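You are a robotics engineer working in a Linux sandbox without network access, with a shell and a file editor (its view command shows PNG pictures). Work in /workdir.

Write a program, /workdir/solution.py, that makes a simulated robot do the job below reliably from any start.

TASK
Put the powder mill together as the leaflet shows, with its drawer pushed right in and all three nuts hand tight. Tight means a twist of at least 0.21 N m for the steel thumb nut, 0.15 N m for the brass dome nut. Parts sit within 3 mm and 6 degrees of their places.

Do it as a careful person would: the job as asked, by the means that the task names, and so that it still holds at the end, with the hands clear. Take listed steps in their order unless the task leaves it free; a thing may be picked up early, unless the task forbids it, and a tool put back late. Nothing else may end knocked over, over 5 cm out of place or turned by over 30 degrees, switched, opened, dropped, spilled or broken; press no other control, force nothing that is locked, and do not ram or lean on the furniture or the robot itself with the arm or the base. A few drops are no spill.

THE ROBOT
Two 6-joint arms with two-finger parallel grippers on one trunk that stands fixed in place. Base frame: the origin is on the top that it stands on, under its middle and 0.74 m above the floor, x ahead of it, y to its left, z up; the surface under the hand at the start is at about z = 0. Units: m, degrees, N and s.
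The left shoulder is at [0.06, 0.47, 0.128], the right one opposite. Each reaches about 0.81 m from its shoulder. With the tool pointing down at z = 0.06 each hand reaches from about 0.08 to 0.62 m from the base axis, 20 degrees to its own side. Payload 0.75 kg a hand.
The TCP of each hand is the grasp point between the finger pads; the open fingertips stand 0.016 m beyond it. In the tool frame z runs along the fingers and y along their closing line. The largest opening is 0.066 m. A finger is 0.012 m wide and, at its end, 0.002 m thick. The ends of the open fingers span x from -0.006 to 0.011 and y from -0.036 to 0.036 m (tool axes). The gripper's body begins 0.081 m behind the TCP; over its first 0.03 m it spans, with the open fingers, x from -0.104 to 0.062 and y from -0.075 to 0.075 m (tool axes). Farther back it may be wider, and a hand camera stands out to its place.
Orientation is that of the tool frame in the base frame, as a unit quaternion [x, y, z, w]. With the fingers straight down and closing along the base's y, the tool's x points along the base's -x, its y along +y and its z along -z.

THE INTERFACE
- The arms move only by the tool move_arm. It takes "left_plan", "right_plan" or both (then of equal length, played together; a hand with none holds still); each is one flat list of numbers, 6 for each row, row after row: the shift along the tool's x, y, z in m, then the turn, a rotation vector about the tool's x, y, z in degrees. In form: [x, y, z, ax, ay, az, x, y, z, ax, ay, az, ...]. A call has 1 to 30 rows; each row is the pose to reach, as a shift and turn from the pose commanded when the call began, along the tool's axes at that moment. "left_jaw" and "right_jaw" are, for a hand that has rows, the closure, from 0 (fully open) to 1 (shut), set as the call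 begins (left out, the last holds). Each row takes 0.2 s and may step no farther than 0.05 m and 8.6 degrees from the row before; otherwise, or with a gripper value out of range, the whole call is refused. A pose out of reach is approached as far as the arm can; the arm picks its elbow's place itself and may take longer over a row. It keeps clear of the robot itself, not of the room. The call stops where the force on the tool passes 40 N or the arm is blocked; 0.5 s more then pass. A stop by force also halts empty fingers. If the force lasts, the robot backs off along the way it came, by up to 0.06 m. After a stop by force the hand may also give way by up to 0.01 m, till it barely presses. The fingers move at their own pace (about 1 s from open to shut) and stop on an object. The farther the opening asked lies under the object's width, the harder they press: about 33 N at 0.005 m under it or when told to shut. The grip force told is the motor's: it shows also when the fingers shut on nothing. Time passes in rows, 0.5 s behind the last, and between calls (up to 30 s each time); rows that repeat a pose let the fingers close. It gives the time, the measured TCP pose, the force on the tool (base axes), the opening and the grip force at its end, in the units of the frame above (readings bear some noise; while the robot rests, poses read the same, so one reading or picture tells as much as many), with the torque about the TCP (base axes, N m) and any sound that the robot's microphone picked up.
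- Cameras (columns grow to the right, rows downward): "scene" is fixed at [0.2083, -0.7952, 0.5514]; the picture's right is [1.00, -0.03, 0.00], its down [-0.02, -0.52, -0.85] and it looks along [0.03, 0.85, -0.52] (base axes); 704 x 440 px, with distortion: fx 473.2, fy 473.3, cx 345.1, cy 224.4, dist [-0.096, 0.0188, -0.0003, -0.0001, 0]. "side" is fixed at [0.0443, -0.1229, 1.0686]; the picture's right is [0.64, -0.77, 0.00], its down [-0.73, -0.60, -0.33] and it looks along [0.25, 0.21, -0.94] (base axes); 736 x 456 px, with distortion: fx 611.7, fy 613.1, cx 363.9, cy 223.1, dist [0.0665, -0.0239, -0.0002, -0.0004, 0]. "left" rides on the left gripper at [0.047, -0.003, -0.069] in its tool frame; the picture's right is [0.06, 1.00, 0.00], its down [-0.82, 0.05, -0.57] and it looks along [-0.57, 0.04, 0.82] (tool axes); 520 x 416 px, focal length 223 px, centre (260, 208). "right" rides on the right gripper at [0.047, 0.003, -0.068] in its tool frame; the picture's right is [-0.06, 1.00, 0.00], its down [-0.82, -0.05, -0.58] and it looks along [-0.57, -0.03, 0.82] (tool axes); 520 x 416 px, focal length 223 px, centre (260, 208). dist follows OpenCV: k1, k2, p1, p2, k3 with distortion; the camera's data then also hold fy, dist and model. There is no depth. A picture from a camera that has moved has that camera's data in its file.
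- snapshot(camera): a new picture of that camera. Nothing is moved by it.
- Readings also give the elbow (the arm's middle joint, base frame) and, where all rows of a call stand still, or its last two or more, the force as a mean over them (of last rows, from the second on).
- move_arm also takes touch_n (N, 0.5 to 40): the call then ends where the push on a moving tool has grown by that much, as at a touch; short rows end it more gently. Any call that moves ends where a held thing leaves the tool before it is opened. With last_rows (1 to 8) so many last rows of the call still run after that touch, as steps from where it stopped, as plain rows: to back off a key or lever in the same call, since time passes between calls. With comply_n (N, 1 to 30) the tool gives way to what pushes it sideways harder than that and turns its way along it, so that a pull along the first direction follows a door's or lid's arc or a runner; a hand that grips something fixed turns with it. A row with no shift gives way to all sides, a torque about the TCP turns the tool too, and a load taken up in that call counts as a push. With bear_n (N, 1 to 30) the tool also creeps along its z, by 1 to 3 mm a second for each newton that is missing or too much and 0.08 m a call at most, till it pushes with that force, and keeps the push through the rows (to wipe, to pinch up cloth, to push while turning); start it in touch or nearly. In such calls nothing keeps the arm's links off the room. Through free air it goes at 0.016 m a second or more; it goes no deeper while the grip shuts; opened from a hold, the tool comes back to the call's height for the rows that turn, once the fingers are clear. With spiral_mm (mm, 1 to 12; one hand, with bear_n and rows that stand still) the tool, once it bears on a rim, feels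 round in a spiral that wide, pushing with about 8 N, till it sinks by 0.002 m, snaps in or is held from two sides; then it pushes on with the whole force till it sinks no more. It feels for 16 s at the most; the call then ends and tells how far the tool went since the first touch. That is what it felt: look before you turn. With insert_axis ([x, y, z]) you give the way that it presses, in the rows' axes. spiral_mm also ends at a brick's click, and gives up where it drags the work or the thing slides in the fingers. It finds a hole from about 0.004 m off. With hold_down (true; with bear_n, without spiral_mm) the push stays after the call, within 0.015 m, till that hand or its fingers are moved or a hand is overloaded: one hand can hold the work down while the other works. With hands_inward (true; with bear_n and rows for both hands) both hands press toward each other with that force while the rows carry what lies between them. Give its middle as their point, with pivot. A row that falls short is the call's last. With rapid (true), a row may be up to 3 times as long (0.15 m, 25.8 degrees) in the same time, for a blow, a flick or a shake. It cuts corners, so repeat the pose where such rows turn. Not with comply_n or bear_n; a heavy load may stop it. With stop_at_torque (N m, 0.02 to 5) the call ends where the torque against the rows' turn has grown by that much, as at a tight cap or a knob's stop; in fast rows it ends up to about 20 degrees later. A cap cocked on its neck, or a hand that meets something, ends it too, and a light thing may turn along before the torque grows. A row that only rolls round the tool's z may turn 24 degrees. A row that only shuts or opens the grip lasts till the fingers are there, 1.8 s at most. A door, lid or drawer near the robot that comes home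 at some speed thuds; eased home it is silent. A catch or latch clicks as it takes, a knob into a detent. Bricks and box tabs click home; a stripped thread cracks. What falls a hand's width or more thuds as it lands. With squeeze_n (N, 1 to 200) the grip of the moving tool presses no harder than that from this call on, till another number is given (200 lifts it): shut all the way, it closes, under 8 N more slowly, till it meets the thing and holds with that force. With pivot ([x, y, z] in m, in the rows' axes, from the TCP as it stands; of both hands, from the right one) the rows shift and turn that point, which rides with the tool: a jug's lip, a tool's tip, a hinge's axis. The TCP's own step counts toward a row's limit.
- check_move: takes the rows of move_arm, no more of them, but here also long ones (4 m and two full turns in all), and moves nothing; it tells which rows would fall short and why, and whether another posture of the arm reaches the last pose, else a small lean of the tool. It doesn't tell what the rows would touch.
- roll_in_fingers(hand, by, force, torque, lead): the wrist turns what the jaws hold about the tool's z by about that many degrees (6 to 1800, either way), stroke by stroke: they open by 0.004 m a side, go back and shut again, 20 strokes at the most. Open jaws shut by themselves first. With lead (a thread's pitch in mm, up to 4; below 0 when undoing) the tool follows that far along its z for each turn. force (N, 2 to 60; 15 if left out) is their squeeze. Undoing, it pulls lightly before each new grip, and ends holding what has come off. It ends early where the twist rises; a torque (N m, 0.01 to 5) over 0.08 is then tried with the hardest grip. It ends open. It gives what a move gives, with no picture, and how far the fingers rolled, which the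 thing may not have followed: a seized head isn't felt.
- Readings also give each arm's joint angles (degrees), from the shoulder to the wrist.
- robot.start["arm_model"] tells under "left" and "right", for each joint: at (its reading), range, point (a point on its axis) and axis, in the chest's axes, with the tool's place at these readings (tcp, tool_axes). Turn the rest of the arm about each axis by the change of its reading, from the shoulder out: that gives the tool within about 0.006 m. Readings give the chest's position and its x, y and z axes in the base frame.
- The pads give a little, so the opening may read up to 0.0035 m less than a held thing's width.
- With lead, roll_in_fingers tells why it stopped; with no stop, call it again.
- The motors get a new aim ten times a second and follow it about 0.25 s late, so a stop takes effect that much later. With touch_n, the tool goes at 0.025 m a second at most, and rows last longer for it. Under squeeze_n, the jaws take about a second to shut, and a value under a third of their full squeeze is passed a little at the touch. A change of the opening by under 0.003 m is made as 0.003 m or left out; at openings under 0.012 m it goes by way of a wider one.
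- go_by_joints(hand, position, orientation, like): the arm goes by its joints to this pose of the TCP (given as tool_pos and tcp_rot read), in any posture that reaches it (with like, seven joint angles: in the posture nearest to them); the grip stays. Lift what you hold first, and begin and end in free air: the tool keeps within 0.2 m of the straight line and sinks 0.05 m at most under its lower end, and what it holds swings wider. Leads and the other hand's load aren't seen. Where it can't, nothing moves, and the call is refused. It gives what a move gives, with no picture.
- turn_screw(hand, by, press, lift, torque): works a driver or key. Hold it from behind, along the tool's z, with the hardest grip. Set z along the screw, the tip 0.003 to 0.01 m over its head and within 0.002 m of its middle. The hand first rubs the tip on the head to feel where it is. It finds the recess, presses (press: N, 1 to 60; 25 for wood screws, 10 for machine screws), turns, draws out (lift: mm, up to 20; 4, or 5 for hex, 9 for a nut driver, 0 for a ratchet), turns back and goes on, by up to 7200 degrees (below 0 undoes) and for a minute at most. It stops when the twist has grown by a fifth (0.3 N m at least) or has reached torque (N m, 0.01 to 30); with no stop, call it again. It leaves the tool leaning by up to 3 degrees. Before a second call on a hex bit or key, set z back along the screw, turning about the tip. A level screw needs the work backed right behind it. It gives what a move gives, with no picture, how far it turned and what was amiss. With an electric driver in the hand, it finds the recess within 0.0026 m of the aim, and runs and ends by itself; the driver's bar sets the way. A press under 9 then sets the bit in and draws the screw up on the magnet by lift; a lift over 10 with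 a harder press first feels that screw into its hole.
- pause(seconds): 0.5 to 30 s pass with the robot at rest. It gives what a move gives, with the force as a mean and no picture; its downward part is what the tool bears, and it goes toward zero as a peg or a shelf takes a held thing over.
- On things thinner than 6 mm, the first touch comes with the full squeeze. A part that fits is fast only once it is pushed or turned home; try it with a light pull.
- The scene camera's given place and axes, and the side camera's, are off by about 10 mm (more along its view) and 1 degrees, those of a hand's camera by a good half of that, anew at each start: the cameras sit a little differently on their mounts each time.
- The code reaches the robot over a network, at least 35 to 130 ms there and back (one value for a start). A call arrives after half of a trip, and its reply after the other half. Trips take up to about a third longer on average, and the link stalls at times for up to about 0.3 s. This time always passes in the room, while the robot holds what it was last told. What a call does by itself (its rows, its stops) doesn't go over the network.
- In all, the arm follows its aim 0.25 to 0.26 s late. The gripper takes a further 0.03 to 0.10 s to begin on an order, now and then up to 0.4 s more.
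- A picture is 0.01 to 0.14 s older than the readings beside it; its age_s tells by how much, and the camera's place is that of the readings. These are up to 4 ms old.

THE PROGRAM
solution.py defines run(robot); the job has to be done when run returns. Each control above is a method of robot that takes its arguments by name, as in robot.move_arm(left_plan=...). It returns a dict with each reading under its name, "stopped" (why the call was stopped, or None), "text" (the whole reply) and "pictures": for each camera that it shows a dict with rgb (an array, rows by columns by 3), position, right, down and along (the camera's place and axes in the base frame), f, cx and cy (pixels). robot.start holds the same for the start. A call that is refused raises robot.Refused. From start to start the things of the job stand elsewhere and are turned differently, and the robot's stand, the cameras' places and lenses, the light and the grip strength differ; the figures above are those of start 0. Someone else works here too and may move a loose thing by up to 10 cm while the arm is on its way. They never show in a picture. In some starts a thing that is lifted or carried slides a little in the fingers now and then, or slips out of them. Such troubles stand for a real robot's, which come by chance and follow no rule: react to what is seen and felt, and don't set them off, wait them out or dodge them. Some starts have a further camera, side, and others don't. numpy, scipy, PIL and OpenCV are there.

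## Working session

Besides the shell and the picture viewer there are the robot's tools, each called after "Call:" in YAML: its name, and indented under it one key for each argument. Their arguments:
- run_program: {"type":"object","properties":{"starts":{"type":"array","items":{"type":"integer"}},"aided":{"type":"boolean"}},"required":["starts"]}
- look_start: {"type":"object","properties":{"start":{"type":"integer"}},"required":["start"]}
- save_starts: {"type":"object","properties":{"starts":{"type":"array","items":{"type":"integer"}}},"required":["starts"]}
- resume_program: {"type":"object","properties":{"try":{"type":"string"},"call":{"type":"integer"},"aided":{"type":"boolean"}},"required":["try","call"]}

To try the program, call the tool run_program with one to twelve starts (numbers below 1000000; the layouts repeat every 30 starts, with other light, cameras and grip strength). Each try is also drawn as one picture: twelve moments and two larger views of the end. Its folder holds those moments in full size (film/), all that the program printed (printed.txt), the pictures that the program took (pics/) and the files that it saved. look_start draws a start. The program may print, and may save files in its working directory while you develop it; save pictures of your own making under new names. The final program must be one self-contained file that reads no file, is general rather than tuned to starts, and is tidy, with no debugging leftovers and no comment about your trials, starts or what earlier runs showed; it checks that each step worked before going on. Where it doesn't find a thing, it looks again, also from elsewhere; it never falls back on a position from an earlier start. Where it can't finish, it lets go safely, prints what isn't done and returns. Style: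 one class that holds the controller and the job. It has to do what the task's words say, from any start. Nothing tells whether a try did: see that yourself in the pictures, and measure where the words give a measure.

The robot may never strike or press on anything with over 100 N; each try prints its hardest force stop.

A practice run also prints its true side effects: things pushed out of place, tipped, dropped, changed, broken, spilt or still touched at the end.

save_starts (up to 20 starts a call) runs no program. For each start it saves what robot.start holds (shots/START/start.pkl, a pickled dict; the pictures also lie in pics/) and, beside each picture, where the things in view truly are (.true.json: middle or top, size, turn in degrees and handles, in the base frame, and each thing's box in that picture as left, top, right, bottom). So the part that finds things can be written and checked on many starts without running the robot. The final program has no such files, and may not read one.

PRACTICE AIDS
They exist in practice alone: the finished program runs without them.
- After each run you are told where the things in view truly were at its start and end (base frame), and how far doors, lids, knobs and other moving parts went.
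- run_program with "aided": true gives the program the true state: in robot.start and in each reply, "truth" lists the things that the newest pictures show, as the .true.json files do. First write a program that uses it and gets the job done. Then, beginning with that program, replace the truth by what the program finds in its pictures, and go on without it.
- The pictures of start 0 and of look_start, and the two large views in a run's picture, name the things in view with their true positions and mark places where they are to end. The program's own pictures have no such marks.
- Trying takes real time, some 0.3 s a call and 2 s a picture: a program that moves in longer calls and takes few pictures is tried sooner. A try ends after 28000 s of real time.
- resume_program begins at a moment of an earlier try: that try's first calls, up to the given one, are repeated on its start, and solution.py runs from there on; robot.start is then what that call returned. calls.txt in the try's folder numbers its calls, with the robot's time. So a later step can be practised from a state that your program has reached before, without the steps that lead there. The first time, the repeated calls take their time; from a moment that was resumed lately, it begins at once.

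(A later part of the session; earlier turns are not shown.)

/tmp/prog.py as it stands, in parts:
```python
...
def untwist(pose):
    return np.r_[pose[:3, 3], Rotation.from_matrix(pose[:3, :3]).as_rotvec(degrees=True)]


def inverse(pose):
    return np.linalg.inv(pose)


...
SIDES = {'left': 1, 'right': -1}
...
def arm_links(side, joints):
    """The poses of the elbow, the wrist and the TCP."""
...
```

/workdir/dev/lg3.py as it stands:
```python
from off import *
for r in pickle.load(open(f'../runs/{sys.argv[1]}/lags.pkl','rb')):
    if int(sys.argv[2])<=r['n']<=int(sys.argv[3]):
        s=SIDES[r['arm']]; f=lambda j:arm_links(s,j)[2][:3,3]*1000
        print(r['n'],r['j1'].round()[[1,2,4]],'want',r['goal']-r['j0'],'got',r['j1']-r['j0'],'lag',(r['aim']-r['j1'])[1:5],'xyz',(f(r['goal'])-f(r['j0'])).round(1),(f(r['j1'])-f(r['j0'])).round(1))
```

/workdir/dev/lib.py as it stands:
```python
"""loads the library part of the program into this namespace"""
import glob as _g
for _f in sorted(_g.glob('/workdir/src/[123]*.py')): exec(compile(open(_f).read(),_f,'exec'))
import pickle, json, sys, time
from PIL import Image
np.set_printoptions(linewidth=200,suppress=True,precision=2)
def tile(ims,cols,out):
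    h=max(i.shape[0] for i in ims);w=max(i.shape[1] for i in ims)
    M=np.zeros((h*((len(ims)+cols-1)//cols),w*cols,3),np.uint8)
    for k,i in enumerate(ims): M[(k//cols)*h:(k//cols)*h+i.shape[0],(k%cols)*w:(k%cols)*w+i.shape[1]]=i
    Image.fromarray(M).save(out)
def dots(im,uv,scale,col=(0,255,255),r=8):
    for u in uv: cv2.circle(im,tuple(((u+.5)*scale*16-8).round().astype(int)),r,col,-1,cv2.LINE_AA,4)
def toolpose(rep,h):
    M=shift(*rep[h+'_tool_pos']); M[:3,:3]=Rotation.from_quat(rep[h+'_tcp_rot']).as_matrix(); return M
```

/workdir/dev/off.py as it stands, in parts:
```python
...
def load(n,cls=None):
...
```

```bash
cd /workdir/runs; sed -n '/===== put in the crank/,/===== put in the dome/p' 033_start61/log.txt | grep -v "fit mill" | cut -c1-170 | head -90
```

```text
===== put in the crank # 540
 take crank left pinch [2. 0. 7.] cost 0.5+0.8+2.6
  #543 fit crank True a=[0.76] d=[-2.7 -1.5 -0.2 -0.  -0.   1. ]
    settle 5 err [ 2.4  0.9 -1.5] rot 0.5 elbow 121
  #549 fit crank True a=[0.73] d=[ 0.1 -0.6  0.1 -0.  -0.   0.2]
    settle 5 err [ 1.4  0.9 -0.6] rot 0.7 elbow 123
  taken w 0.0233 true [-195.4  109.5    0. ] y95 t1 est [-195.2  107.5   -0.1] y95 t0.0
  #557 fit crank True a=[0.69] d=[ 2.6 -0.   1.1  0.7 -1.1  0.8]
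     load true [-192.4  109.7   32. ] y95 t1 est [-193.   110.7   32.9] y95 t1.9 w 0.0233
  #559 fit crank True a=[0.58 0.59 0.57] d=[ 0.2  0.   0.1 -0.   0.1  0. ]
     load true [  7.6   2.4 197. ] y121 t1 est [  6.2   2.3 198.1] y120 t0.6 w 0.0233
    settle 5 err [3.  0.6 9.2] rot 1.3 elbow 39
  #565 fit crank True a=[0.58 0.57 0.58] d=[ 0.1 -0.   0.2 -0.1  0.2  0. ]
     load true [  4.1   0.8 202. ] y120 t2 est [  3.    0.6 204.6] y120 t1.2 w 0.0233
    settle 5 err [ 3.4 -1.7 -1.5] rot 0.4 elbow 41
  #571 fit crank True a=[0.59 0.58 0.59] d=[ 0.  0.  0. -0.  0. -0.]
     load true [  4.3  -1.2 192. ] y120 t1 est [  3.7  -1.5 193.9] y120 t0.3 w 0.0233
    settle 4 err [ 3.7 -1.7 -2.1] rot 0.7 elbow 41
  #576 fit crank True a=[0.59 0.59 0.59] d=[ 0. -0.  0. -0. -0.  0.]
     load true [  4.8  -0.8 191. ] y121 t1 est [  3.8  -1.5 192.8] y120 t0.7 w 0.0233
    settle 5 err [ 4.8 -1.2  9.4] rot 1.3 elbow 45
  #582 fit crank True a=[0.55 0.56 0.56] d=[-0.   0.   0.1  0.1  0.1 -0. ]
     load true [  5.7   0.2 188. ] y121 t2 est [  4.9  -1.1 191.4] y120 t1.4 w 0.0233
    settle 5 err [ 4.1 -0.9  9.2] rot 1.5 elbow 46
  #588 fit crank True a=[0.56 0.56 0.56] d=[ 0.1 -0.   0.1  0.  -0.1  0. ]
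     load true [  4.7   1.2 188. ] y121 t2 est [  4.1  -0.4 191.4] y120 t1.4 w 0.0233
    settle 5 err [5.4 0.  9.6] rot 1.5 elbow 46
  #594 fit crank True a=[0.58 0.58 0.59] d=[ 0.   0.   0.1  0.1 -0.   0. ]
     load true [  5.7   1.2 188. ] y121 t2 est [  5.3   0.4 191.5] y121 t1.4 w 0.0233
  press left 31.4 F [13.6, -19.6, 12.3] off [-3.  -5.  31.4  0.2  0.8  0.5]
  #597 fit crank True a=[0.56 0.55 0.56] d=[-0.1  0.  -0.1  0.1  0.1  0. ]
     load true [  6.7   1.3 188. ] y121 t2 est [  6.   -0.2 191.1] y121 t1.0 w 0.0233
  #599 fit crank True a=[0.59 0.59 0.59] d=[ 0.1 -0.   0.1 -0.  -0.2 -0. ]
     load true [ 10.8  -0.4 191. ] y121 t2 est [ 10.7  -1.4 194.2] y121 t0.8 w 0.0233
    settle 5 err [ 4.3 -0.9 -0.4] rot 0.5 elbow 41
  #605 fit crank True a=[0.6  0.6  0.59] d=[-0.   0.   0.1  0.  -0.   0. ]
     load true [  5.2  -0.1 193. ] y120 t1 est [  4.3  -0.6 194.8] y120 t0.4 w 0.0233
    settle 5 err [ 3.7 -1.5 -2.3] rot 0.5 elbow 42
  #611 fit crank True a=[0.58 0.58 0.58] d=[-0.   0.   0.   0.1  0.1 -0. ]
     load true [  4.7   0.2 191. ] y121 t1 est [  3.7  -1.4 192.9] y120 t0.4 w 0.0233
    settle 5 err [3.3 0.1 7.8] rot 0.9 elbow 39
  #617 fit crank True a=[0.58 0.58 0.58] d=[-0. -0. -0.  0. -0.  0.]
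     load true [  4.7   1.2 201. ] y121 t1 est [  3.2   0.4 202.8] y120 t0.9 w 0.0233
  press left 18.0 F [12.8, -20.2, 10.4] off [-2.4 -2.8 18.   0.3  0.7  0.2]
  #626 fit crank True a=[0.57 0.55 0.55] d=[-0.   0.   0.2  0.1  0.   0. ]
     load true [  4.2  -0.2 176. ] y120 t2 est [  3.7  -0.9 177.3] y120 t0.9 w 0.0233
  #628 fit crank True a=[0.57 0.57 0.56] d=[-0.   0.   0.1  0.1  0.1  0. ]
     load true [  4.2  -0.2 181. ] y120 t1 est [  3.7  -1.3 179.9] y120 t1.1 w 0.0233
    settle 5 err [ 2.8 -1.3 -2.2] rot 0.5 elbow 46
  #634 fit crank True a=[0.57 0.57 0.58] d=[ 0.  0.  0.  0.  0. -0.]
     load true [  3.6  -0.3 180. ] y126 t1 est [  3.3  -0.8 180.7] y126 t0.4 w 0.0233
    settle 4 err [2.  0.7 3.4] rot 1.6 elbow 46
  #639 fit crank True a=[0.56 0.55 0.55] d=[0.  0.  0.1 0.  0.  0. ]
     load true [  2.4   1.6 184. ] y126 t2 est [  1.9   1.1 184.5] y126 t1.7 w 0.0233
    settle 5 err [ 3.  -0.1  1.8] rot 0.9 elbow 45
  #645 fit crank True a=[0.57 0.57 0.56] d=[-0.2  0.  -0.1  0.   0.4  0.1]
     load true [  3.5   0.7 182. ] y126 t1 est [  3.1  -0.2 183.2] y126 t0.9 w 0.0233
  press left 17.2 F [-12.4, 20.9, -3.2] off [-2.  -2.3 17.2  1.3 -0.9  0.2]
  #649 fit crank True a=[0.56 0.56 0.57] d=[-0.2  0.  -0.   0.1  0.1  0.1]
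     load true [  3.5   0.7 177. ] y126 t1 est [  3.2  -0.4 177.5] y126 t1.6 w 0.0233
  #651 fit crank True a=[0.57 0.56 0.55] d=[ 0.2  0.   0.1  0.1  0.1 -0.1]
     load true [  4.6  -0.3 177. ] y126 t2 est [  3.9  -1.  177.3] y126 t2.6 w 0.0233
    settle 5 err [ 2.6  0.8 -1. ] rot 0.9 elbow 44
  #657 fit crank True a=[0.59 0.59 0.6 ] d=[ 0.3 -0.   0.3 -0.  -0.1  0. ]
     load true [  2.5   2.2 180. ] y114 t1 est [  2.4   1.3 181.1] y114 t0.8 w 0.0233
    settle 4 err [ 2.9 -0.3 -3.2] rot 2.3 elbow 42
  #662 fit crank True a=[0.59 0.59 0.59] d=[ 0.  -0.   0.1 -0.   0.2  0. ]
     load true [  4.2   0.6 177. ] y115 t2 est [  2.8  -0.1 177.8] y114 t2.2 w 0.0233
    settle 5 err [ 3.5 -1.1 -3.4] rot 1.9 elbow 41
  #668 fit crank True a=[0.59 0.59 0.59] d=[ 0.1 -0.   0.1 -0.   0.   0. ]
     load true [  5.3  -0.4 177. ] y115 t1 est [  3.5  -1.  178. ] y114 t1.8 w 0.0233
  press left 18.0 F [-10.6, 17.0, 1.2] off [-2.3 -2.9 18.   1.2 -0.6  0.4]
  #671 fit crank True a=[0.59 0.58 0.59] d=[ 0. -0.  0. -0. -0. -0.]
     load true [  5.3  -0.4 177. ] y115 t1 est [  3.7  -0.8 178.1] y114 t1.3 w 0.0233
  #673 fit crank True a=[0.59 0.6  0.59] d=[ 0.  -0.   0.   0.   0.2  0. ]
     load true [  4.7  -0.6 177. ] y114 t2 est [  3.6  -1.  178.4] y114 t2.1 w 0.0233
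    settle 5 err [ 2.4 -1.  -1.2] rot 2.1 elbow 40
  #679 fit crank True a=[0.53 0.53 0.52] d=[-0.2  0.  -0.1  0.1  0.3 -0. ]
     load true [  3.7  -0.1 180. ] y132 t1 est [  2.7  -1.  180.7] y132 t2.0 w 0.0233
    settle 5 err [2.  0.4 2.5] rot 1.0 elbow 43
  #685 fit crank True a=[0.54 0.55 0.55] d=[-0.3  0.   0.1  0.   0.2  0.2]
     load true [  3.1   1.2 184. ] y133 t1 est [  2.3   0.3 184.5] y132 t0.9 w 0.0233
    settle 5 err [1.6 0.  9. ] rot 1.1 elbow 41
  #691 fit crank True a=[0.55 0.56 0.55] d=[-0.1 -0.   0.  -0.   0.3  0.1]
     load true [  2.1   1.2 191. ] y133 t1 est [  1.7   0.1 190.8] y132 t1.1 w 0.0233
  press left 17.2 F [-12.2, 20.2, -3.8] off [-1.9 -1.2 17.2  0.9 -0.3  0.2]
  #697 fit crank True a=[0.53 0.52 0.52] d=[ 0.  -0.   0.1 -0.1  0.3  0. ]
     load true [  1.6   0.7 177. ] y132 t1 est [  2.3  -0.7 177.5] y132 t0.8 w 0.0233
  #699 fit crank True a=[0.54 0.54 0.53] d=[-0.  -0.  -0.   0.  -0.1  0. ]
     load true [  4.7  -0.1 180. ] y132 t1 est [  3.7  -1.3 179.8] y132 t1.2 w 0.0233
```

```bash
cd /workdir/runs; sed -n '/===== tighten the dome/,$p' 033_start63/log.txt | grep -v "fit mill" | cut -c1-220 | head -24; echo; sed -n '/===== tighten the dome/,$p' 033_start66/log.txt | grep -E "twist|DRAWN|regrip|!!|=====|CRANK" | awk '/twist/{printf "%s@%s ", $2, $4; next} {print}' | cut -c1-220 | grep -E "CRANK|!!"; echo;  sed -n '/===== tighten the dome/,$p' 033_start62/log.txt | grep -E "twist|DRAWN|regrip|!!|=====|CRANK|CONF" | awk '/twist/{printf "%s@%s ", $2, $4; next} {print}' | cut -c1-220
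```

```text
===== tighten the dome nut # 565
  #568 fit crank True a=[0.69] d=[-0.2  0.   0.2  0.2  1.3 -0.6]
  CRANK -120.6 true [  0.7  -1.5 158. ] y-121 t2 est [  0.1   0.1 160.1] y-121 t1.3
    settle 1 err [ 0.3 -0.4 -1.3] rot 0.6 elbow 132
    settle 4 err [ 3.1 -0.6  9.5] rot 0.9 elbow 32
    settle 5 err [ 3.9 -3.2 -1.3] rot 2.0 elbow 40
  #583 move_arm {'stopped': 'stopped in row 1 (left hand): the force on the tool passed its limit at 40 N (the readings are from after the stop); the commanded pose is now the measured one'}
!! #583 tighten the dome nut: the left arm fell short: stopped in row 1 (left hand): the force on the tool passed its limit at 40 N (the readings are from after the stop); the commanded pose is now the measured one
tighten the dome nut: the left arm fell short: stopped in row 1 (left hand): the force on the tool passed its limit at 40 N (the readings are from after the stop); the commanded pose is now the measured one
  #593 fit crank True a=[0.69] d=[ 0.  -0.5  0.2  0.1  1.4 -0.6]
  CRANK -120.6 true [ -0.3  -1.8 158. ] y-121 t2 est [ -0.4   0.2 160.1] y-121 t1.4
    settle 1 err [-0.2 -0.6 -1.3] rot 0.3 elbow 132
    settle 2 err [ 0.1 -0.1 -0.9] rot 0.5 elbow 47
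   regrip w 0.0236 true [  1.1  -0.8 185. ] y34 t0 est [ -0.   0. 185.] y75 t0.0
    twist -0.04 wound 159 w 0.0234 tcp [  0.2   1.6 198.9]
    settle 1 err [0.3 0.8 0.2] rot 0.5 elbow 47
   regrip w 0.0239 true [  0.8   0.1 184. ] y74 t1 est [ -0.  -0. 184.] y0 t0.0
    twist 0.01 wound 159 w 0.0239 tcp [ -1.1   2.1 202.6]
    settle 3 err [ 0.3 -0.4 -1.2] rot 0.4 elbow 46
   regrip w 0.0236 true [  0.8   0.1 184. ] y120 t0 est [ -0.   -0.  183.1] y0 t0.0
    twist 0.05 wound 160 w 0.0234 tcp [  0.2   1.4 197.5]
    settle 0 err [ 0.5 -0.6  0.4] rot 0.5 elbow 46
   regrip w 0.0239 true [  0.8   0.1 183. ] y165 t0 est [ -0.   -0.  182.1] y0 t0.0
    twist 0.07 wound 160 w 0.0239 tcp [  0.2   0.4 196.1]

  CRANK -119.9 true [  1.   -1.3 158. ] y-120 t2 est [  0.    0.2 160.1] y-120 t1.3
!! #984 tighten the dome nut: the dome nut does not get tight
  CRANK 86.3 true [  0.9   2.  160. ] y87 t0 est [ -0.5   0.5 160.2] y86 t0.1
0.04@159 !! #1087 tighten the dome nut: the dome nut does not get tight
  CRANK 24.0 true [  1.9   0.1 160. ] y24 t0 est [  0.6  -0.2 160. ] y24 t0.1
  CRANK 93.4 true [  1.4   2.1 160. ] y94 t0 est [ -0.2   0.6 160.2] y93 t0.2
  CRANK -150.2 true [ -1.4  -1.4 160. ] y-150 t0 est [ -0.8  -0.4 160.6] y-150 t0.2
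!! calls 1194 steps 18 wall 3094 cpu 92 {'go_by_joints': (39, 63), 'snapshot': (204, 118), 'move_arm': (951, 2710)}

===== tighten the dome nut # 721
  CRANK -120.5 true [ -0.4  -2.9 157. ] y-120 t3 est [  0.7   0.2 159.7] y-120 t1.6
   regrip w 0.0241 true [  0.7  -0.9 185. ] y31 t1 est [  0.   0. 185.] y45 t0.0
0.00@159    regrip w 0.0238 true [  0.8   1.1 184. ] y73 t0 est [  0.   0. 184.] y-0 t0.0
0.06@160    regrip w 0.0241 true [  0.7   0.1 183. ] y118 t0 est [  0.   0. 183.] y-0 t0.0
0.06@159    regrip w 0.0238 true [  0.7   0.1 182. ] y161 t0 est [  0.   -0.  182.1] y0 t0.0
0.02@159    regrip w 0.0241 true [  0.7   0.1 181. ] y-155 t1 est [  0.   -0.  181.1] y-0 t0.0
0.10@160    regrip w 0.0241 true [  0.7  -0.9 180. ] y-117 t1 est [ -0.    0.  180.1] y0 t0.0
0.04@160    regrip w 0.0238 true [  0.7   0.1 180. ] y-72 t0 est [  0.    0.  179.2] y-0 t0.0
0.02@-107 0.02@-98 0.05@-89 0.07@-80 0.09@-71 0.09@-62 0.17@-53 0.11@-44 0.10@-35 0.03@-26 0.09@-17 0.08@-8   DRAWN 0.09 idle 0.05
   regrip w 0.0238 true [  0.7  -0.9 179. ] y137 t0 est [  0.  -0. 179.] y-0 t0.0
0.15@-109 0.05@-100 0.03@-92 0.02@-82 0.08@-73 0.09@-64 0.11@-56 0.18@-46 0.06@-37 0.11@-28 0.03@-20 0.08@-10   DRAWN 0.12 idle 0.05
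   regrip w 0.0238 true [  1.7   0.  179. ] y-12 t0 est [  0.   -0.  178.9] y-0 t0.0
-0.01@-102 0.05@-93 0.08@-84 0.11@-75 0.18@-66 0.33@-58 0.41@-49   DRAWN 0.32 idle 0.05
   regrip w 0.0241 true [  0.7   0.1 179. ] y-116 t0 est [  0.    0.  178.7] y0 t0.0
-0.03@-132 0.10@-123 0.13@-114 0.23@-106 0.15@-96 0.28@-88   DRAWN 0.20 idle 0.05
  CONFIRM dome nut true [  0.8   1.1 179. ] y-149 t0 est [  0.   0. 178.] y-0 t0.0
===== turn the crank to its place # 836
  CRANK 91.3 true [  0.7   1.6 160. ] y92 t0 est [ -0.4   0.2 160.3] y91 t0.4
   regrip w 0.0238 true [  0.8   1.1 179. ] y-149 t0 est [  0.   0. 178.] y-0 t0.0
  CRANK -148.7 true [ -1.7  -2.2 159. ] y-148 t1 est [ -0.5  -0.3 160.6] y-149 t0.7
===== clear the hands # 847
!! calls 849 steps 18 wall 1913 cpu 108 {'go_by_joints': (15, 20), 'snapshot': (198, 110), 'move_arm': (636, 1570)}
```

```bash
cd /workdir/dev; python lg3.py 033_start61 543 590; cat st0.py
```

```text
544 [  6. 121.  43.] want [ 1.66  2.81  1.17 -1.05 -4.88  2.63] got [ 0.88  2.91  1.21 -0.01 -4.6   0.9 ] lag [-0.05  0.41 -1.07 -0.79] xyz [ -5.7  -7.  -20.7] [ -3.6  -5.3 -21.7]
545 [  6. 121.  42.] want [ 0.02  0.05  0.    0.92 -0.31  0.  ] got [-0.81  0.11  0.02  1.7  -0.39 -1.  ] lag [-1.12 -0.14 -0.8  -0.48] xyz [-1.9 -1.6  0. ] [ 1.6 -1.  -0.3]
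546 [  6. 121.  42.] want [ 1.59 -0.08  0.03 -2.73 -0.11  2.71] got [ 0.82  0.02 -0.02 -1.69 -0.02  1.4 ] lag [-2.15 -0.11 -1.32 -0.59] xyz [-3.7 -0.7  0. ] [-1.3 -0.1 -0.3]
547 [  6. 121.  43.] want [0.02 0.02 0.   0.9  0.04 0.  ] got [-0.74 -0.02  0.03  1.58  0.02 -1.4 ] lag [-1.01 -0.15 -0.88 -0.24] xyz [-2.2 -0.5 -0. ] [1.  0.2 0.2]
548 [  6. 121.  43.] want [ 1.52 -0.07  0.03 -2.62 -0.14  2.71] got [ 0.79 -0.01  0.   -1.77  0.01  1.5 ] lag [-2.14 -0.12 -1.26 -0.64] xyz [-3.5 -0.7  0. ] [-1.   0.1 -0.2]
550 [  9. 123.  37.] want [ 0.63  3.28  1.83 -0.58 -5.27  0.91] got [-0.01  3.43  1.77  0.19 -5.03 -0.3 ] lag [-0.12  0.51 -1.18 -0.8 ] xyz [ -1.8  -0.6 -26.2] [  0.4   0.5 -27. ]
551 [  9. 123.  38.] want [ 0.03  0.03  0.    0.97 -0.13  0.  ] got [-0.73 -0.02  0.04  1.69  0.03 -1.4 ] lag [-1.03 -0.15 -0.92 -0.72] xyz [-2. -1. -0.] [1.1 0.2 0.2]
552 [  9. 123.  37.] want [ 1.37 -0.06  0.06 -2.46 -0.37  2.6 ] got [ 0.76  0.01 -0.02 -1.51 -0.01  1.2 ] lag [-1.06 -0.1  -1.35 -0.91] xyz [-3.3 -1.4  0.1] [-1.6 -0.3 -0.2]
553 [  9. 123.  37.] want [ 0.02  0.03  0.    0.75 -0.17  0.  ] got [-0.55 -0.02  0.02  1.12 -0.18 -0.9 ] lag [-1.03 -0.13 -0.57 -0.55] xyz [-1.5 -1.   0. ] [ 1.3 -0.5  0.3]
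554 [  9. 123.  37.] want [ 1.16 -0.06  0.05 -2.06 -0.15  2.3 ] got [ 0.47  0.02 -0.03 -0.81  0.18  0.8 ] lag [-2.17 -0.09 -1.66 -0.88] xyz [-3.  -0.6  0. ] [-1.5  0.3 -0.2]
556 [  5. 120.  45.] want [ 0.01 -3.74 -2.05 -0.59  5.77  0.8 ] got [-0.78 -3.73 -2.53  0.21  6.69 -0.5 ] lag [-2.12 -0.21 -1.21 -0.82] xyz [ 0.  -0.1 29.9] [ 2.8  0.5 31.7]
558 [35. 40. 93.] want [-14.09  29.26 -79.28  -4.4   47.79  14.39] got [-14.99  30.13 -80.07  -4.2   48.12  14.2 ] lag [-1.14  0.01 -0.4  -0.42] xyz [ 184.6 -124.7  170.4] [ 192.5 -122.5  166.4]
560 [35. 43. 91.] want [ 0.79 -1.53  3.34 -0.33 -2.32  0.24] got [ 0.46 -0.64  2.47 -0.21 -2.11  0.3 ] lag [-3.93  1.25 -0.53 -0.76] xyz [-6.5 -1.7 -3.1] [-2.8 -2.6 -6.7]
561 [35. 41. 92.] want [ 0.02 -0.4   0.    0.67  0.56  0.  ] got [-0.38 -0.14 -1.13  0.81  1.09  0.  ] lag [-3.35  0.95 -0.34 -0.62] xyz [-3.4  0.9  3.5] [0.  1.6 7.2]
562 [36. 40. 93.] want [0.02 0.37 0.   0.81 0.42 0.  ] got [-0.36  1.68 -1.57  1.02  1.28 -0.1 ] lag [-1.8   1.39 -0.4  -0.95] xyz [-3.1 -0.8 -3.7] [ 0.7 -1.4 -7.9]
563 [35. 41. 91.] want [ 1.07 -2.43  3.58 -1.94 -2.58  0.04] got [ 0.58 -0.89  1.32 -1.61 -1.68 -0.1 ] lag [-4.62  2.63 -0.75 -1.45] xyz [-4.5  0.6  4.3] [ 0.7 -1.4  1.9]
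564 [35. 39. 94.] want [ 0.02 -0.3   0.    0.82  1.03  0.  ] got [-0.34 -0.13 -2.01  0.99  2.11  0.  ] lag [-3.26  1.83 -0.36 -1.17] xyz [-4.7  1.9  2.2] [-1.7  2.6 11.5]
566 [35. 41. 92.] want [ 0.79 -1.09  3.76 -1.25 -2.52  0.14] got [ 0.45  0.06  1.57 -0.98 -1.41  0.1 ] lag [-4.23  2.57 -0.68 -1.67] xyz [-3.4 -0.6 -9.6] [ 0.  -1.8 -8.8]
567 [35. 39. 94.] want [ 0.01 -0.04  0.    0.55  0.72  0.  ] got [-0.32  0.   -1.59  0.69  1.6   0.  ] lag [-1.85  1.41 -0.34 -0.98] xyz [-3.1  1.1 -0.1] [-0.5  2.2  8.1]
568 [35. 41. 92.] want [ 0.66 -1.15  3.79 -0.96 -2.71  0.04] got [ 0.1   0.11  1.88 -0.3  -1.83 -0.2 ] lag [-4.35  2.28 -1.07 -1.44] xyz [-2.9 -0.9 -9. ] [  1.3  -2.1 -10.7]
569 [35. 39. 94.] want [ 0.02 -0.21  0.    0.71  0.74  0.  ] got [-0.43 -0.03 -1.79  0.89  1.83 -0.1 ] lag [-3.28  1.61 -0.39 -1.17] xyz [-3.7  1.1  1.6] [-0.4  2.7  9.5]
570 [36. 41. 92.] want [ 0.99 -1.24  3.7  -1.55 -2.71  0.34] got [ 0.63  0.05  1.72 -1.19 -1.81  0.2 ] lag [-4.37  2.36 -0.77 -1.46] xyz [-3.9 -1.5 -7.7] [-0.4 -3.2 -9.2]
572 [35. 39. 94.] want [ 0.01 -0.15  0.    0.54  0.83  0.  ] got [-0.24 -0.06 -1.89  0.58  1.78  0.  ] lag [-3.2   1.71 -0.24 -1.04] xyz [-3.3  1.7  1. ] [-0.8  2.  10.3]
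573 [35. 41. 92.] want [ 0.61 -1.14  3.79 -0.93 -2.56  0.19] got [ 0.24  0.02  1.89 -0.69 -1.76  0.1 ] lag [-4.25  2.28 -0.65 -1.35] xyz [-2.9 -0.3 -9.2] [ 1.1 -1.7 -9.9]
574 [36. 39. 94.] want [ 0.02 -0.04  0.    0.66  0.84  0.  ] got [-0.33  0.25 -2.05  0.89  2.23  0.  ] lag [-2.1   1.86 -0.43 -1.48] xyz [-3.6  1.3 -0.1] [-1.4  2.6  7.9]
575 [36. 41. 92.] want [ 0.7  -1.41  3.95 -1.13 -3.02  0.09] got [ 0.21  0.    1.85 -0.49 -2.06  0.  ] lag [-4.5   2.47 -1.04 -1.53] xyz [-2.7 -1.1 -7.2] [ 1.3 -2.9 -9.3]
577 [34. 45. 89.] want [ 0.49 -2.35  6.24 -0.64 -4.22 -0.  ] got [ 0.03 -2.22  4.29 -0.19 -3.4  -0.2 ] lag [-3.21  2.32 -0.86 -1.39] xyz [ -3.9   1.8 -10.8] [-0.4  1.4 -1.1]
578 [35. 43. 90.] want [0.02 0.94 0.   0.66 0.91 0.  ] got [-0.36  1.04 -1.83  0.78  1.7  -0.1 ] lag [-0.69  1.65 -0.32 -0.89] xyz [-3.1  0.3 -9.7] [ 0.6  0.4 -0.5]
579 [33. 45. 89.] want [ 0.82 -1.17  3.77 -1.23 -2.53  0.3 ] got [ 0.33 -1.15  2.04 -0.79 -1.89  0.1 ] lag [-3.11  2.11 -0.85 -1.2 ] xyz [-4.2  0.  -9.1] [-0.3 -0.2  0.4]
580 [35. 43. 90.] want [0.02 0.93 0.   0.75 0.9  0.  ] got [-0.36  1.12 -1.99  0.91  1.7   0.  ] lag [-0.78  1.81 -0.36 -0.88] xyz [-3.3  0.2 -9.6] [ 0.5 -0.3 -0.3]
581 [34. 45. 89.] want [ 0.86 -1.14  3.72 -1.35 -2.34  0.2 ] got [ 0.32 -0.88  1.6  -0.93 -1.62  0.2 ] lag [-3.35  2.5  -0.84 -1.28] xyz [-4.4  0.5 -9.3] [ 0.3 -0.4  0.2]
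583 [33. 45. 88.] want [ 0.58 -0.16  1.92 -0.58 -0.49  0.06] got [ 0.14 -0.22  0.4  -0.39 -0.29  0.  ] lag [-3.02  1.9  -0.6  -0.76] xyz [-4.8  1.  -9.5] [-0.1  0.3 -0. ]
584 [34. 44. 90.] want [0.02 0.9  0.   0.88 1.15 0.  ] got [-0.48  0.96 -1.72  1.31  1.8  -0.1 ] lag [-0.65  1.55 -0.63 -0.74] xyz [-4.2  0.7 -9.4] [-0.3  0.6 -0.4]
585 [34. 44. 89.] want [ 0.93 -0.9   3.25 -1.5  -2.    0.16] got [ 0.43 -0.47  0.82 -1.09 -0.9   0.2 ] lag [-3.5   2.8  -0.82 -1.66] xyz [-4.4  0.1 -9.1] [-0.1 -0.6  0.3]
586 [35. 42. 91.] want [0.02 0.9  0.   0.79 1.05 0.  ] got [-0.32  1.1  -2.    0.79  1.79 -0.1 ] lag [-0.8   1.82 -0.2  -0.84] xyz [-3.8  0.6 -9.4] [ 0.4  0.1 -0.2]
587 [33. 46. 88.] want [ 0.82 -1.53  4.43 -1.2  -2.9   0.06] got [ 0.3  -1.74  3.19 -0.7  -2.78  0.  ] lag [-2.88  1.61 -0.91 -0.67] xyz [-4.7  0.6 -9.1] [-0.7  0.1  0.1]
589 [33. 46. 88.] want [ 0.53  0.17  1.36 -0.51 -0.26  0.05] got [ 0.12 -0.07  0.11 -0.29 -0.11 -0.1 ] lag [-0.35  1.62 -0.62 -0.71] xyz [-4.1  0.3 -9.5] [-0.1 -0.   0. ]
590 [34. 44. 90.] want [0.02 0.92 0.   0.78 0.96 0.  ] got [-0.43  1.08 -1.92  1.09  1.69 -0.1 ] lag [-0.69  1.75 -0.51 -0.82] xyz [-3.6  0.3 -9.5] [ 0.5 -0.1 -0.2]
import re,glob,sys,numpy as np
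for run in sys.argv[1:]:
    R=np.array([[int(m[0]),*map(float,m[1].split()),float(m[2]),int(m[3])] for f in glob.glob(f'../runs/{run}_*/log.txt') for m in re.findall(r'settle (\d) err \[(.*?)\] rot (\S+) elbow (\d+)',open(f).read())])
    xy=np.hypot(R[:,1],R[:,2]); print(run,len(R),'calls',R[:,0].mean().round(2),'xy',np.percentile(xy,[50,90,99]).round(1),'z',np.percentile(R[:,3],[1,10,50,90,99]),'rot',np.percentile(R[:,4],[50,90,99]))
```

```bash
cd /workdir/dev; cat > lg4.py <<'EOF'
from off import *
# tool-frame offset between where the arm came to rest and where it should, after long free moves
for run in sys.argv[1:]:
  print(run)
  for name in SIDES:
    out=[]
    for r in pickle.load(open(f'../runs/{run}/lags.pkl','rb')):
        if r['arm']==name and r['free'] and np.abs(r['goal']-r['j0']).max()>15:
            s=SIDES[name]; d=untwist(inverse(arm_links(s,r['goal'])[2])@arm_links(s,r['j1'])[2])*U
            out.append(f"{r['n']}:{d[0]:.0f},{d[1]:.0f},{d[2]:.0f}")
    print(' ',name,*out)
EOF
python lg4.py 033_start61 033_start57 033_start63; python st0.py 028 031 033
```

```text
033_start61
  left 5:-1,-1,-2 18:-1,-0,-1 20:1,-1,1 22:-1,1,-0 24:0,0,0 26:-1,0,1 28:-1,-0,-1 30:2,-0,1 38:-0,0,0 55:-0,-1,0 66:-1,1,-1 88:-0,2,-1 115:-1,-1,-0 123:1,0,3 146:1,0,0 154:-0,1,3 206:0,-1,-3 215:-2,1,3 244:-0,-2,1 330:4,1,-5 428:-1,-0,-0 542:4,6,1 558:-0,8,4 674:-2,3,3 700:-1,4,2 723:-2,2,3 747:-1,4,1 771:-2,0,1 793:-2,3,0 817:-3,0,1 841:0,-2,1 884:-2,-1,-2 899:-0,-4,0 901:-1,0,-1 903:-0,1,0 905:1,-1,0 907:1,1,0 909:0,-1,2 924:1,2,1 934:-1,-3,0 955:1,1,1 983:-4,1,1 1060:4,2,-1
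  right 6:-1,-2,-1 8:1,1,0 10:1,-1,-1 12:1,-1,0 14:0,-1,-1 16:-1,2,-0 156:-2,2,0 205:-1,-1,1 245:0,-2,-1 255:-1,1,3 281:-1,0,-3 290:1,-1,-1 307:0,-1,-1 315:1,0,-1 329:0,-1,-0 430:-1,1,3 503:1,-2,-1 512:-2,2,-2 541:0,0,0 911:3,2,1 913:2,1,-1 915:-1,0,0 917:-0,0,1 919:1,-1,-0 921:-1,1,1 923:-1,-1,1 956:-1,1,1 965:-1,2,3 981:1,-0,-2 1061:2,0,1 1084:-2,1,-1
033_start57
  left 6:0,0,0 8:-0,-0,0 10:-0,0,1 12:-1,-0,-0 14:-0,1,0 16:-0,-1,-0 84:-0,-0,-0 93:-0,0,-1 144:0,0,1 195:1,0,-1 197:-1,-0,-1 199:0,0,-0 201:-0,-1,0 203:-1,0,-0 205:1,-2,0 207:-0,-2,-2 215:1,-1,0 236:1,-1,-1 249:1,0,1 251:-2,0,-0 253:-1,1,-0 255:-1,0,-0 257:-0,-1,-0 259:-1,-1,0 274:-0,1,-0 284:-1,-2,0 313:-1,-1,-1 324:-2,1,3 356:0,-2,-1 468:1,-1,-3 527:1,-1,-0
  right 5:-0,0,-0 18:1,0,-0 20:-1,0,1 22:0,-0,-0 24:-1,-1,0 26:0,1,0 28:1,0,0 30:0,1,-2 39:0,-0,2 54:-0,0,-1 63:1,0,-1 83:0,-0,-0 146:-1,1,0 176:-1,-1,0 182:-0,0,2 184:-1,-1,-1 186:-0,-0,-1 188:-1,-0,0 190:-1,-1,0 192:-1,1,-1 194:1,-1,0 261:1,1,-0 263:1,0,-0 265:0,0,-0 267:0,0,-0 269:0,1,-0 271:0,1,0 273:-0,-1,-0 286:-2,1,0 311:0,-1,-0 357:-1,-1,-2 366:-4,-0,6 398:1,0,-1 407:1,-1,-1 421:-1,1,-1 430:-0,-0,0 467:-0,1,0 529:2,0,7 620:1,-1,-1 630:0,-2,-1 659:-0,0,-0 668:0,1,-1 687:-1,0,-1 696:0,-0,1
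033_start63
  left 6:-1,2,-1 8:-0,-1,-1 10:-0,0,-0 12:0,0,0 14:1,1,1 16:0,-1,-1 30:-0,1,-0 38:-1,1,1 54:1,0,-1 63:1,1,-0 77:0,-1,-1 85:-1,-1,1 106:0,-1,1 136:0,2,-1 144:1,0,-0 158:-2,-1,-0 165:-1,-0,1 196:-1,1,-0 207:-2,-0,1 215:-3,-1,2 243:0,0,0 337:-1,-0,-1 412:1,-1,0 567:1,-4,1 668:-0,-1,-1 679:0,-1,-0
  right 5:-1,1,-1 18:-0,-0,1 20:-1,0,0 22:0,1,-1 24:-1,0,0 26:0,-1,-1 28:-2,1,-0 107:1,-1,-2 135:1,-0,1 167:0,3,1 194:-0,-1,0 245:1,1,1 253:2,-2,3 284:-1,0,-2 296:-0,0,0 311:-0,-1,-2 320:1,-1,-1 336:0,1,0 414:1,-2,2 475:0,1,0 483:1,-0,-1 507:-0,1,1 516:0,-0,-0 542:2,1,-0 553:1,0,1 566:-0,1,-1 569:-3,-0,-1 571:-1,0,-0 591:1,1,-1 594:-2,-0,0 596:-1,-0,-0 663:-3,-5,-1 667:1,1,-1
028 752 calls 2.67 xy [0.6 1.1 2.3] z [-5.098 -2.29  -0.5    1.     1.9  ] rot [0.5 1.2 1.8]
031 936 calls 2.44 xy [0.6 1.1 2.3] z [-4.795 -1.6   -0.2    1.1    2.5  ] rot [0.5   1.2   2.265]
033 1082 calls 2.18 xy [0.6 1.1 3.8] z [-3.2   -1.39  -0.2    1.2    7.819] rot [0.5 1.2 1.9]
```

```bash
cd /workdir/dev; cat > lg5.py <<'EOF'
from off import *
run,name,a,b=sys.argv[1],sys.argv[2],int(sys.argv[3]),int(sys.argv[4])
prev=None
for r in pickle.load(open(f'../runs/{run}/lags.pkl','rb')):
    if r['arm']!=name: continue
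    if a<=r['n']<=b and r['free'] and (np.abs(r['goal']-r['j0']).max()>3):
        print(r['n'],'j',r['j1'].round(),'err',r['j1']-r['goal'],'aim-j1',r['aim']-r['j1'],'since last',r['j0']-prev['j1'])
    prev=r
EOF
python lg5.py 033_start61 left 200 560 | cut -c1-220; grep -n "stopped" ../runs/033_start61/log.txt | cut -c1-260; grep go_by ../runs/033_start61/calls.txt | tr '\n' ';'
```

```text
202 j [60. 37. 37. -0. 95. -4.] err [ 0.    0.   -0.71  0.    0.08 -0.07] aim-j1 [-0.05 -0.58 -0.24  0.06 -0.17  0.23] since last [ 0.    0.12 -0.31 -0.1   0.18  0.  ]
206 j [ 30.  40.  64.  27. 104.  45.] err [ 0.04 -0.42 -0.03 -0.33 -0.46  0.09] aim-j1 [-0.3  -0.17  0.1   0.6   0.37  0.09] since last [ 0.    0.12 -0.27  0.    0.12  0.  ]
213 j [ 30.  41.  64.  27. 103.  44.] err [-0.02  0.19 -0.59 -0.38  0.    0.22] aim-j1 [-0.03 -3.38 -0.19  0.72  0.03 -0.07] since last [-0.03 -0.01  0.03  0.08 -0.17 -0.1 ]
215 j [ 61.  14.  73.  11.  62. 160.] err [ 0.1   0.32 -0.11 -0.13  0.5   0.18] aim-j1 [ 0.06 -0.54 -0.53  0.04 -0.86 -0.08] since last [0. 0. 0. 0. 0. 0.]
223 j [ 61.  15.  87.  13.  48. 156.] err [-0.13  0.26 -0.23 -0.25  0.36  0.47] aim-j1 [-0.1  -0.56  0.45  0.57 -0.86 -0.71] since last [0. 0. 0. 0. 0. 0.]
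229 j [ 61.  16.  92.  15.  41. 153.] err [-0.11  0.04  0.16  0.01 -0.04 -0.06] aim-j1 [ 0.2  -0.4   0.12  0.38 -0.5  -0.29] since last [0. 0. 0. 0. 0. 0.]
242 j [ 61.  16.  88.  14.  46. 155.] err [ 0.03 -0.25  0.17  0.    0.09 -0.12] aim-j1 [-0.07 -2.43 -0.81  0.01 -0.15  0.17] since last [-0.    0.06  0.    0.1   0.01  0.  ]
244 j [  0. -22. 102.   0. 100.   1.] err [ 0.32 -0.08  0.19  0.22 -0.26  0.6 ] aim-j1 [-0.55 -1.55 -0.65 -0.21  0.18 -0.94] since last [0. 0. 0. 0. 0. 0.]
330 j [ 58.  31.  50.  -0.  97. 160.] err [ 0.22  0.24 -1.35  0.02  0.21 -0.14] aim-j1 [-0.07 -0.71  0.53 -0.03 -0.71  0.22] since last [-0.1  -0.07 -0.09 -0.2   0.09 -0.2 ]
336 j [ 57.  30.  58.  -1.  91. 160.] err [-0.16 -0.48  0.33 -0.17 -0.53 -0.14] aim-j1 [-0.15 -2.49 -0.12  0.5  -0.02 -0.07] since last [-0.    0.01  0.    0.   -0.    0.  ]
426 j [57. 31. 52. -0. 96. 99.] err [-0.01  0.39 -0.46  0.1   0.28 -0.33] aim-j1 [-0.06 -0.43 -0.55  0.03  0.01  0.11] since last [ -0.47   0.06  -0.21   0.31  -0.14 -60.9 ]
428 j [  0. -21. 102.  -0. 100.  -0.] err [ 0.    0.52 -0.42 -0.    0.44 -0.2 ] aim-j1 [-0.25 -1.98  0.91  0.12 -0.22 -0.26] since last [0. 0. 0. 0. 0. 0.]
542 j [ 75.   3. 120.   4.  47. -18.] err [-1.5   0.2   0.02  1.2   0.51 -2.02] aim-j1 [ 1.62 -0.09  0.44 -0.93 -0.89  1.61] since last [-0.18 -0.18  0.19  0.02 -0.02 -0.1 ]
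544 j [ 76.   6. 121.   4.  43. -17.] err [-0.78  0.1   0.04  1.04  0.28 -1.73] aim-j1 [ 1.27 -0.05  0.41 -1.07 -0.79  1.81] since last [0. 0. 0. 0. 0. 0.]
550 j [ 76.   9. 123.   4.  37. -17.] err [-0.64  0.15 -0.06  0.77  0.24 -1.21] aim-j1 [ 1.16 -0.12  0.51 -1.18 -0.8   1.77] since last [0. 0. 0. 0. 0. 0.]
556 j [ 74.   5. 120.   6.  45. -19.] err [-0.79  0.01 -0.48  0.8   0.92 -1.3 ] aim-j1 [ 0.92 -2.12 -0.21 -1.21 -0.82  1.86] since last [-0.69  0.   -0.06  0.9   0.52 -1.4 ]
558 j [59. 35. 40.  1. 93. -5.] err [-0.9   0.87 -0.79  0.2   0.33 -0.19] aim-j1 [ 0.65 -1.14  0.01 -0.4  -0.42  0.29] since last [0. 0. 0. 0. 0. 0.]
560 j [60. 35. 43.  1. 91. -4.] err [-0.33  0.89 -0.87  0.12  0.2   0.06] aim-j1 [ 0.85 -3.93  1.25 -0.53 -0.76  0.5 ] since last [0. 0. 0. 0. 0. 0.]
250:  #381 move_arm {'stopped': 'stopped in row 19 (left hand): the torque grew by the amount asked; the commanded pose is now the measured one'}
257:  #395 move_arm {'stopped': 'stopped in row 2 (left hand): the torque grew by the amount asked; the commanded pose is now the measured one'}
270:  #411 move_arm {'stopped': 'stopped in row 2 (left hand): the torque grew by the amount asked; the commanded pose is now the measured one'}
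308:  #472 move_arm {'stopped': 'stopped in row 20 (right hand): the torque grew by the amount asked; the commanded pose is now the measured one'}
322:  #489 move_arm {'stopped': 'stopped in row 2 (right hand): the torque grew by the amount asked; the commanded pose is now the measured one'}
541:  #852 move_arm {'stopped': 'stopped in row 3 (left hand): the force on the tool passed its limit at 55 N (the readings are from after the stop); the commanded pose is now the measured one'}
542:put in the crank: the left arm fell short: stopped in row 3 (left hand): the force on the tool passed its limit at 55 N (the readings are from after the stop); the commanded pose is now the measured one
550:  #868 move_arm {'stopped': 'stopped in row 3 (left hand): the force on the tool passed its limit at 40 N (the readings are from after the stop); the commanded pose is now the measured one'}
551:put in the crank: the left arm fell short: stopped in row 3 (left hand): the force on the tool passed its limit at 40 N (the readings are from after the stop); the commanded pose is now the measured one
559:  #880 move_arm {'stopped': 'stopped in row 3 (left hand): the force on the tool passed its limit at 40 N (the readings are from after the stop); the commanded pose is now the measured one'}
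560:put in the crank: the left arm fell short: stopped in row 3 (left hand): the force on the tool passed its limit at 40 N (the readings are from after the stop); the commanded pose is now the measured one
641:  #1029 move_arm {'stopped': 'stopped in row 15 (right hand): the torque grew by the amount asked; the commanded pose is now the measured one'}
657:  #1049 move_arm {'stopped': 'stopped in row 3 (right hand): the torque grew by the amount asked; the commanded pose is now the measured one'}
1 0.8 s go_by_joints;3 2.6 s go_by_joints;382 508.6 s go_by_joints;396 525.0 s go_by_joints;412 546.3 s go_by_joints;473 673.8 s go_by_joints;490 698.7 s go_by_joints;838 1058.3 s go_by_joints;853 1074.7 s go_by_joints;869 1088.9 s go_by_joints;881 1099.8 s go_by_joints;898 1115.5 s go_by_joints;1030 1321.8 s go_by_joints;1050 1356.2 s go_by_joints;
```

```bash
cd /workdir/runs; for f in 02[4-9]_*/log.txt 03*/log.txt; do awk -v f=$f '/^ take /{take=$0; n=0; loads=""} /taken w/{tk=$0} /  load /{n++; last=$0} /^!!.*slipped/{print f, $0; print "    ", substr(tk,1,60), "loads",n, (n? substr(last,1,50):""); want=1} want&&/taken w/{print "     next", substr($0,1,60); want=0}' $f; done | cut -c1-170; grep -c "not where" 03*/log.txt 028*/log.txt | grep -v ":0"
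```

```text
025_start33/log.txt !! #636 put in the dome nut: the dome nut slipped out of the fingers
       taken w 0.0238 true [-118.2 -235.7    0. ] y47 t0 est [-12 loads 1      load true [-118.6 -233.7   35. ] y47 t1 est [
     next   taken w 0.0235 true [-103.4 -197.4    0. ] y44 t0 est [-10
028_start30/log.txt !! #131 put in the spindle: the spindle slipped out of the fingers
       taken w 0.0096 true [ 38.9 274.1   8. ] y-90 t1 est [ 39.6 loads 0 
028_start37/log.txt !! #147 put in the ring burr: the ring burr slipped out of the fingers
       taken w 0.0442 true [ -4.1 347.1   0. ] y94 t0 est [ -3.8  loads 1      load true [ -2.1 347.2  31. ] y94 t0 est [ -2
     next   taken w 0.0453 true [-13.7 340.4   0. ] y93 t0 est [-14.1 
028_start40/log.txt !! #354 put in the thumb nut 1: the thumb nut 1 slipped out of the fingers
       taken w 0.0269 true [ -20.5 -154.8    0. ] y24 t0 est [ -1 loads 0 
     next   taken w 0.0269 true [ -18.9 -152.5    0. ] y24 t0 est [ -1
028_start41/log.txt !! #144 put in the spindle: the spindle slipped out of the fingers
       taken w 0.0096 true [ 39.8 276.    8. ] y-90 t0 est [ 40.8 loads 0 
031_start43/log.txt !! #174 push the drawer in: the drawer slipped out of the fingers
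       taken w 0.014 true [-63.8  -1.7   8. ] y4 t0 est [-66.3  - loads 1      load true [-63.8  -1.7   8. ] y4 t0 est [-65.
031_start45/log.txt !! #241 put in the hopper: the hopper slipped out of the fingers
       taken w 0.005 true [-76.9 275.3  -2. ] y17 t3 est [-79.4 2 loads 1      load true [-81.9 284.7  12. ] y8 t13 est [-85
     next   taken w 0.0031 true [-93.9 237.2  -1. ] y63 t3 est [-95.2 
031_start48/log.txt !! #625 put in the crank: the crank slipped out of the fingers
       taken w 0.0234 true [-180.6  222.1    1. ] y119 t0 est [-1 loads 1      load true [-179.7  219.    31. ] y119 t0 est 
033_start55/log.txt !! #447 put in the thumb nut 2: the thumb nut 2 slipped out of the fingers
       taken w 0.0262 true [ -70.2 -118.     0. ] y10 t0 est [ -7 loads 1      load true [ -71.1 -119.    29. ] y10 t0 est [
     next   taken w 0.0262 true [-149.4 -162.4    0. ] y-33 t180 est [
033_start57/log.txt !! #244 put in the spindle: the spindle slipped out of the fingers
       taken w 0.0097 true [ 39. 275.   8.] y-90 t0 est [ 39.3 27 loads 0 
     next   taken w 0.0097 true [ 39. 275.   8.] y-91 t0 est [ 38.9 27
033_start62/log.txt !! #205 put in the spindle: the spindle slipped out of the fingers
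       taken w 0.0097 true [ 40. 275.   8.] y-90 t0 est [ 40.3 27 loads 0 
     next   taken w 0.0097 true [ 39.  275.1   8. ] y-90 t0 est [ 39.8
033_start62/log.txt !! #331 put in the bridge bar: the bridge bar slipped out of the fingers
       taken w 0.0216 true [-153.6 -128.5    0. ] y176 t0 est [-1 loads 0 
     next   taken w 0.0216 true [-153.4 -139.5    0. ] y-180 t0 est [-
031_start48/log.txt:10
031_start52/log.txt:2
031_start53/log.txt:2
031_start54/log.txt:2
033_start57/log.txt:2
028_start30/log.txt:10
028_start35/log.txt:2
028_start36/log.txt:2
028_start40/log.txt:2
028_start41/log.txt:8
028_start42/log.txt:2
028_start58/log.txt:2
```

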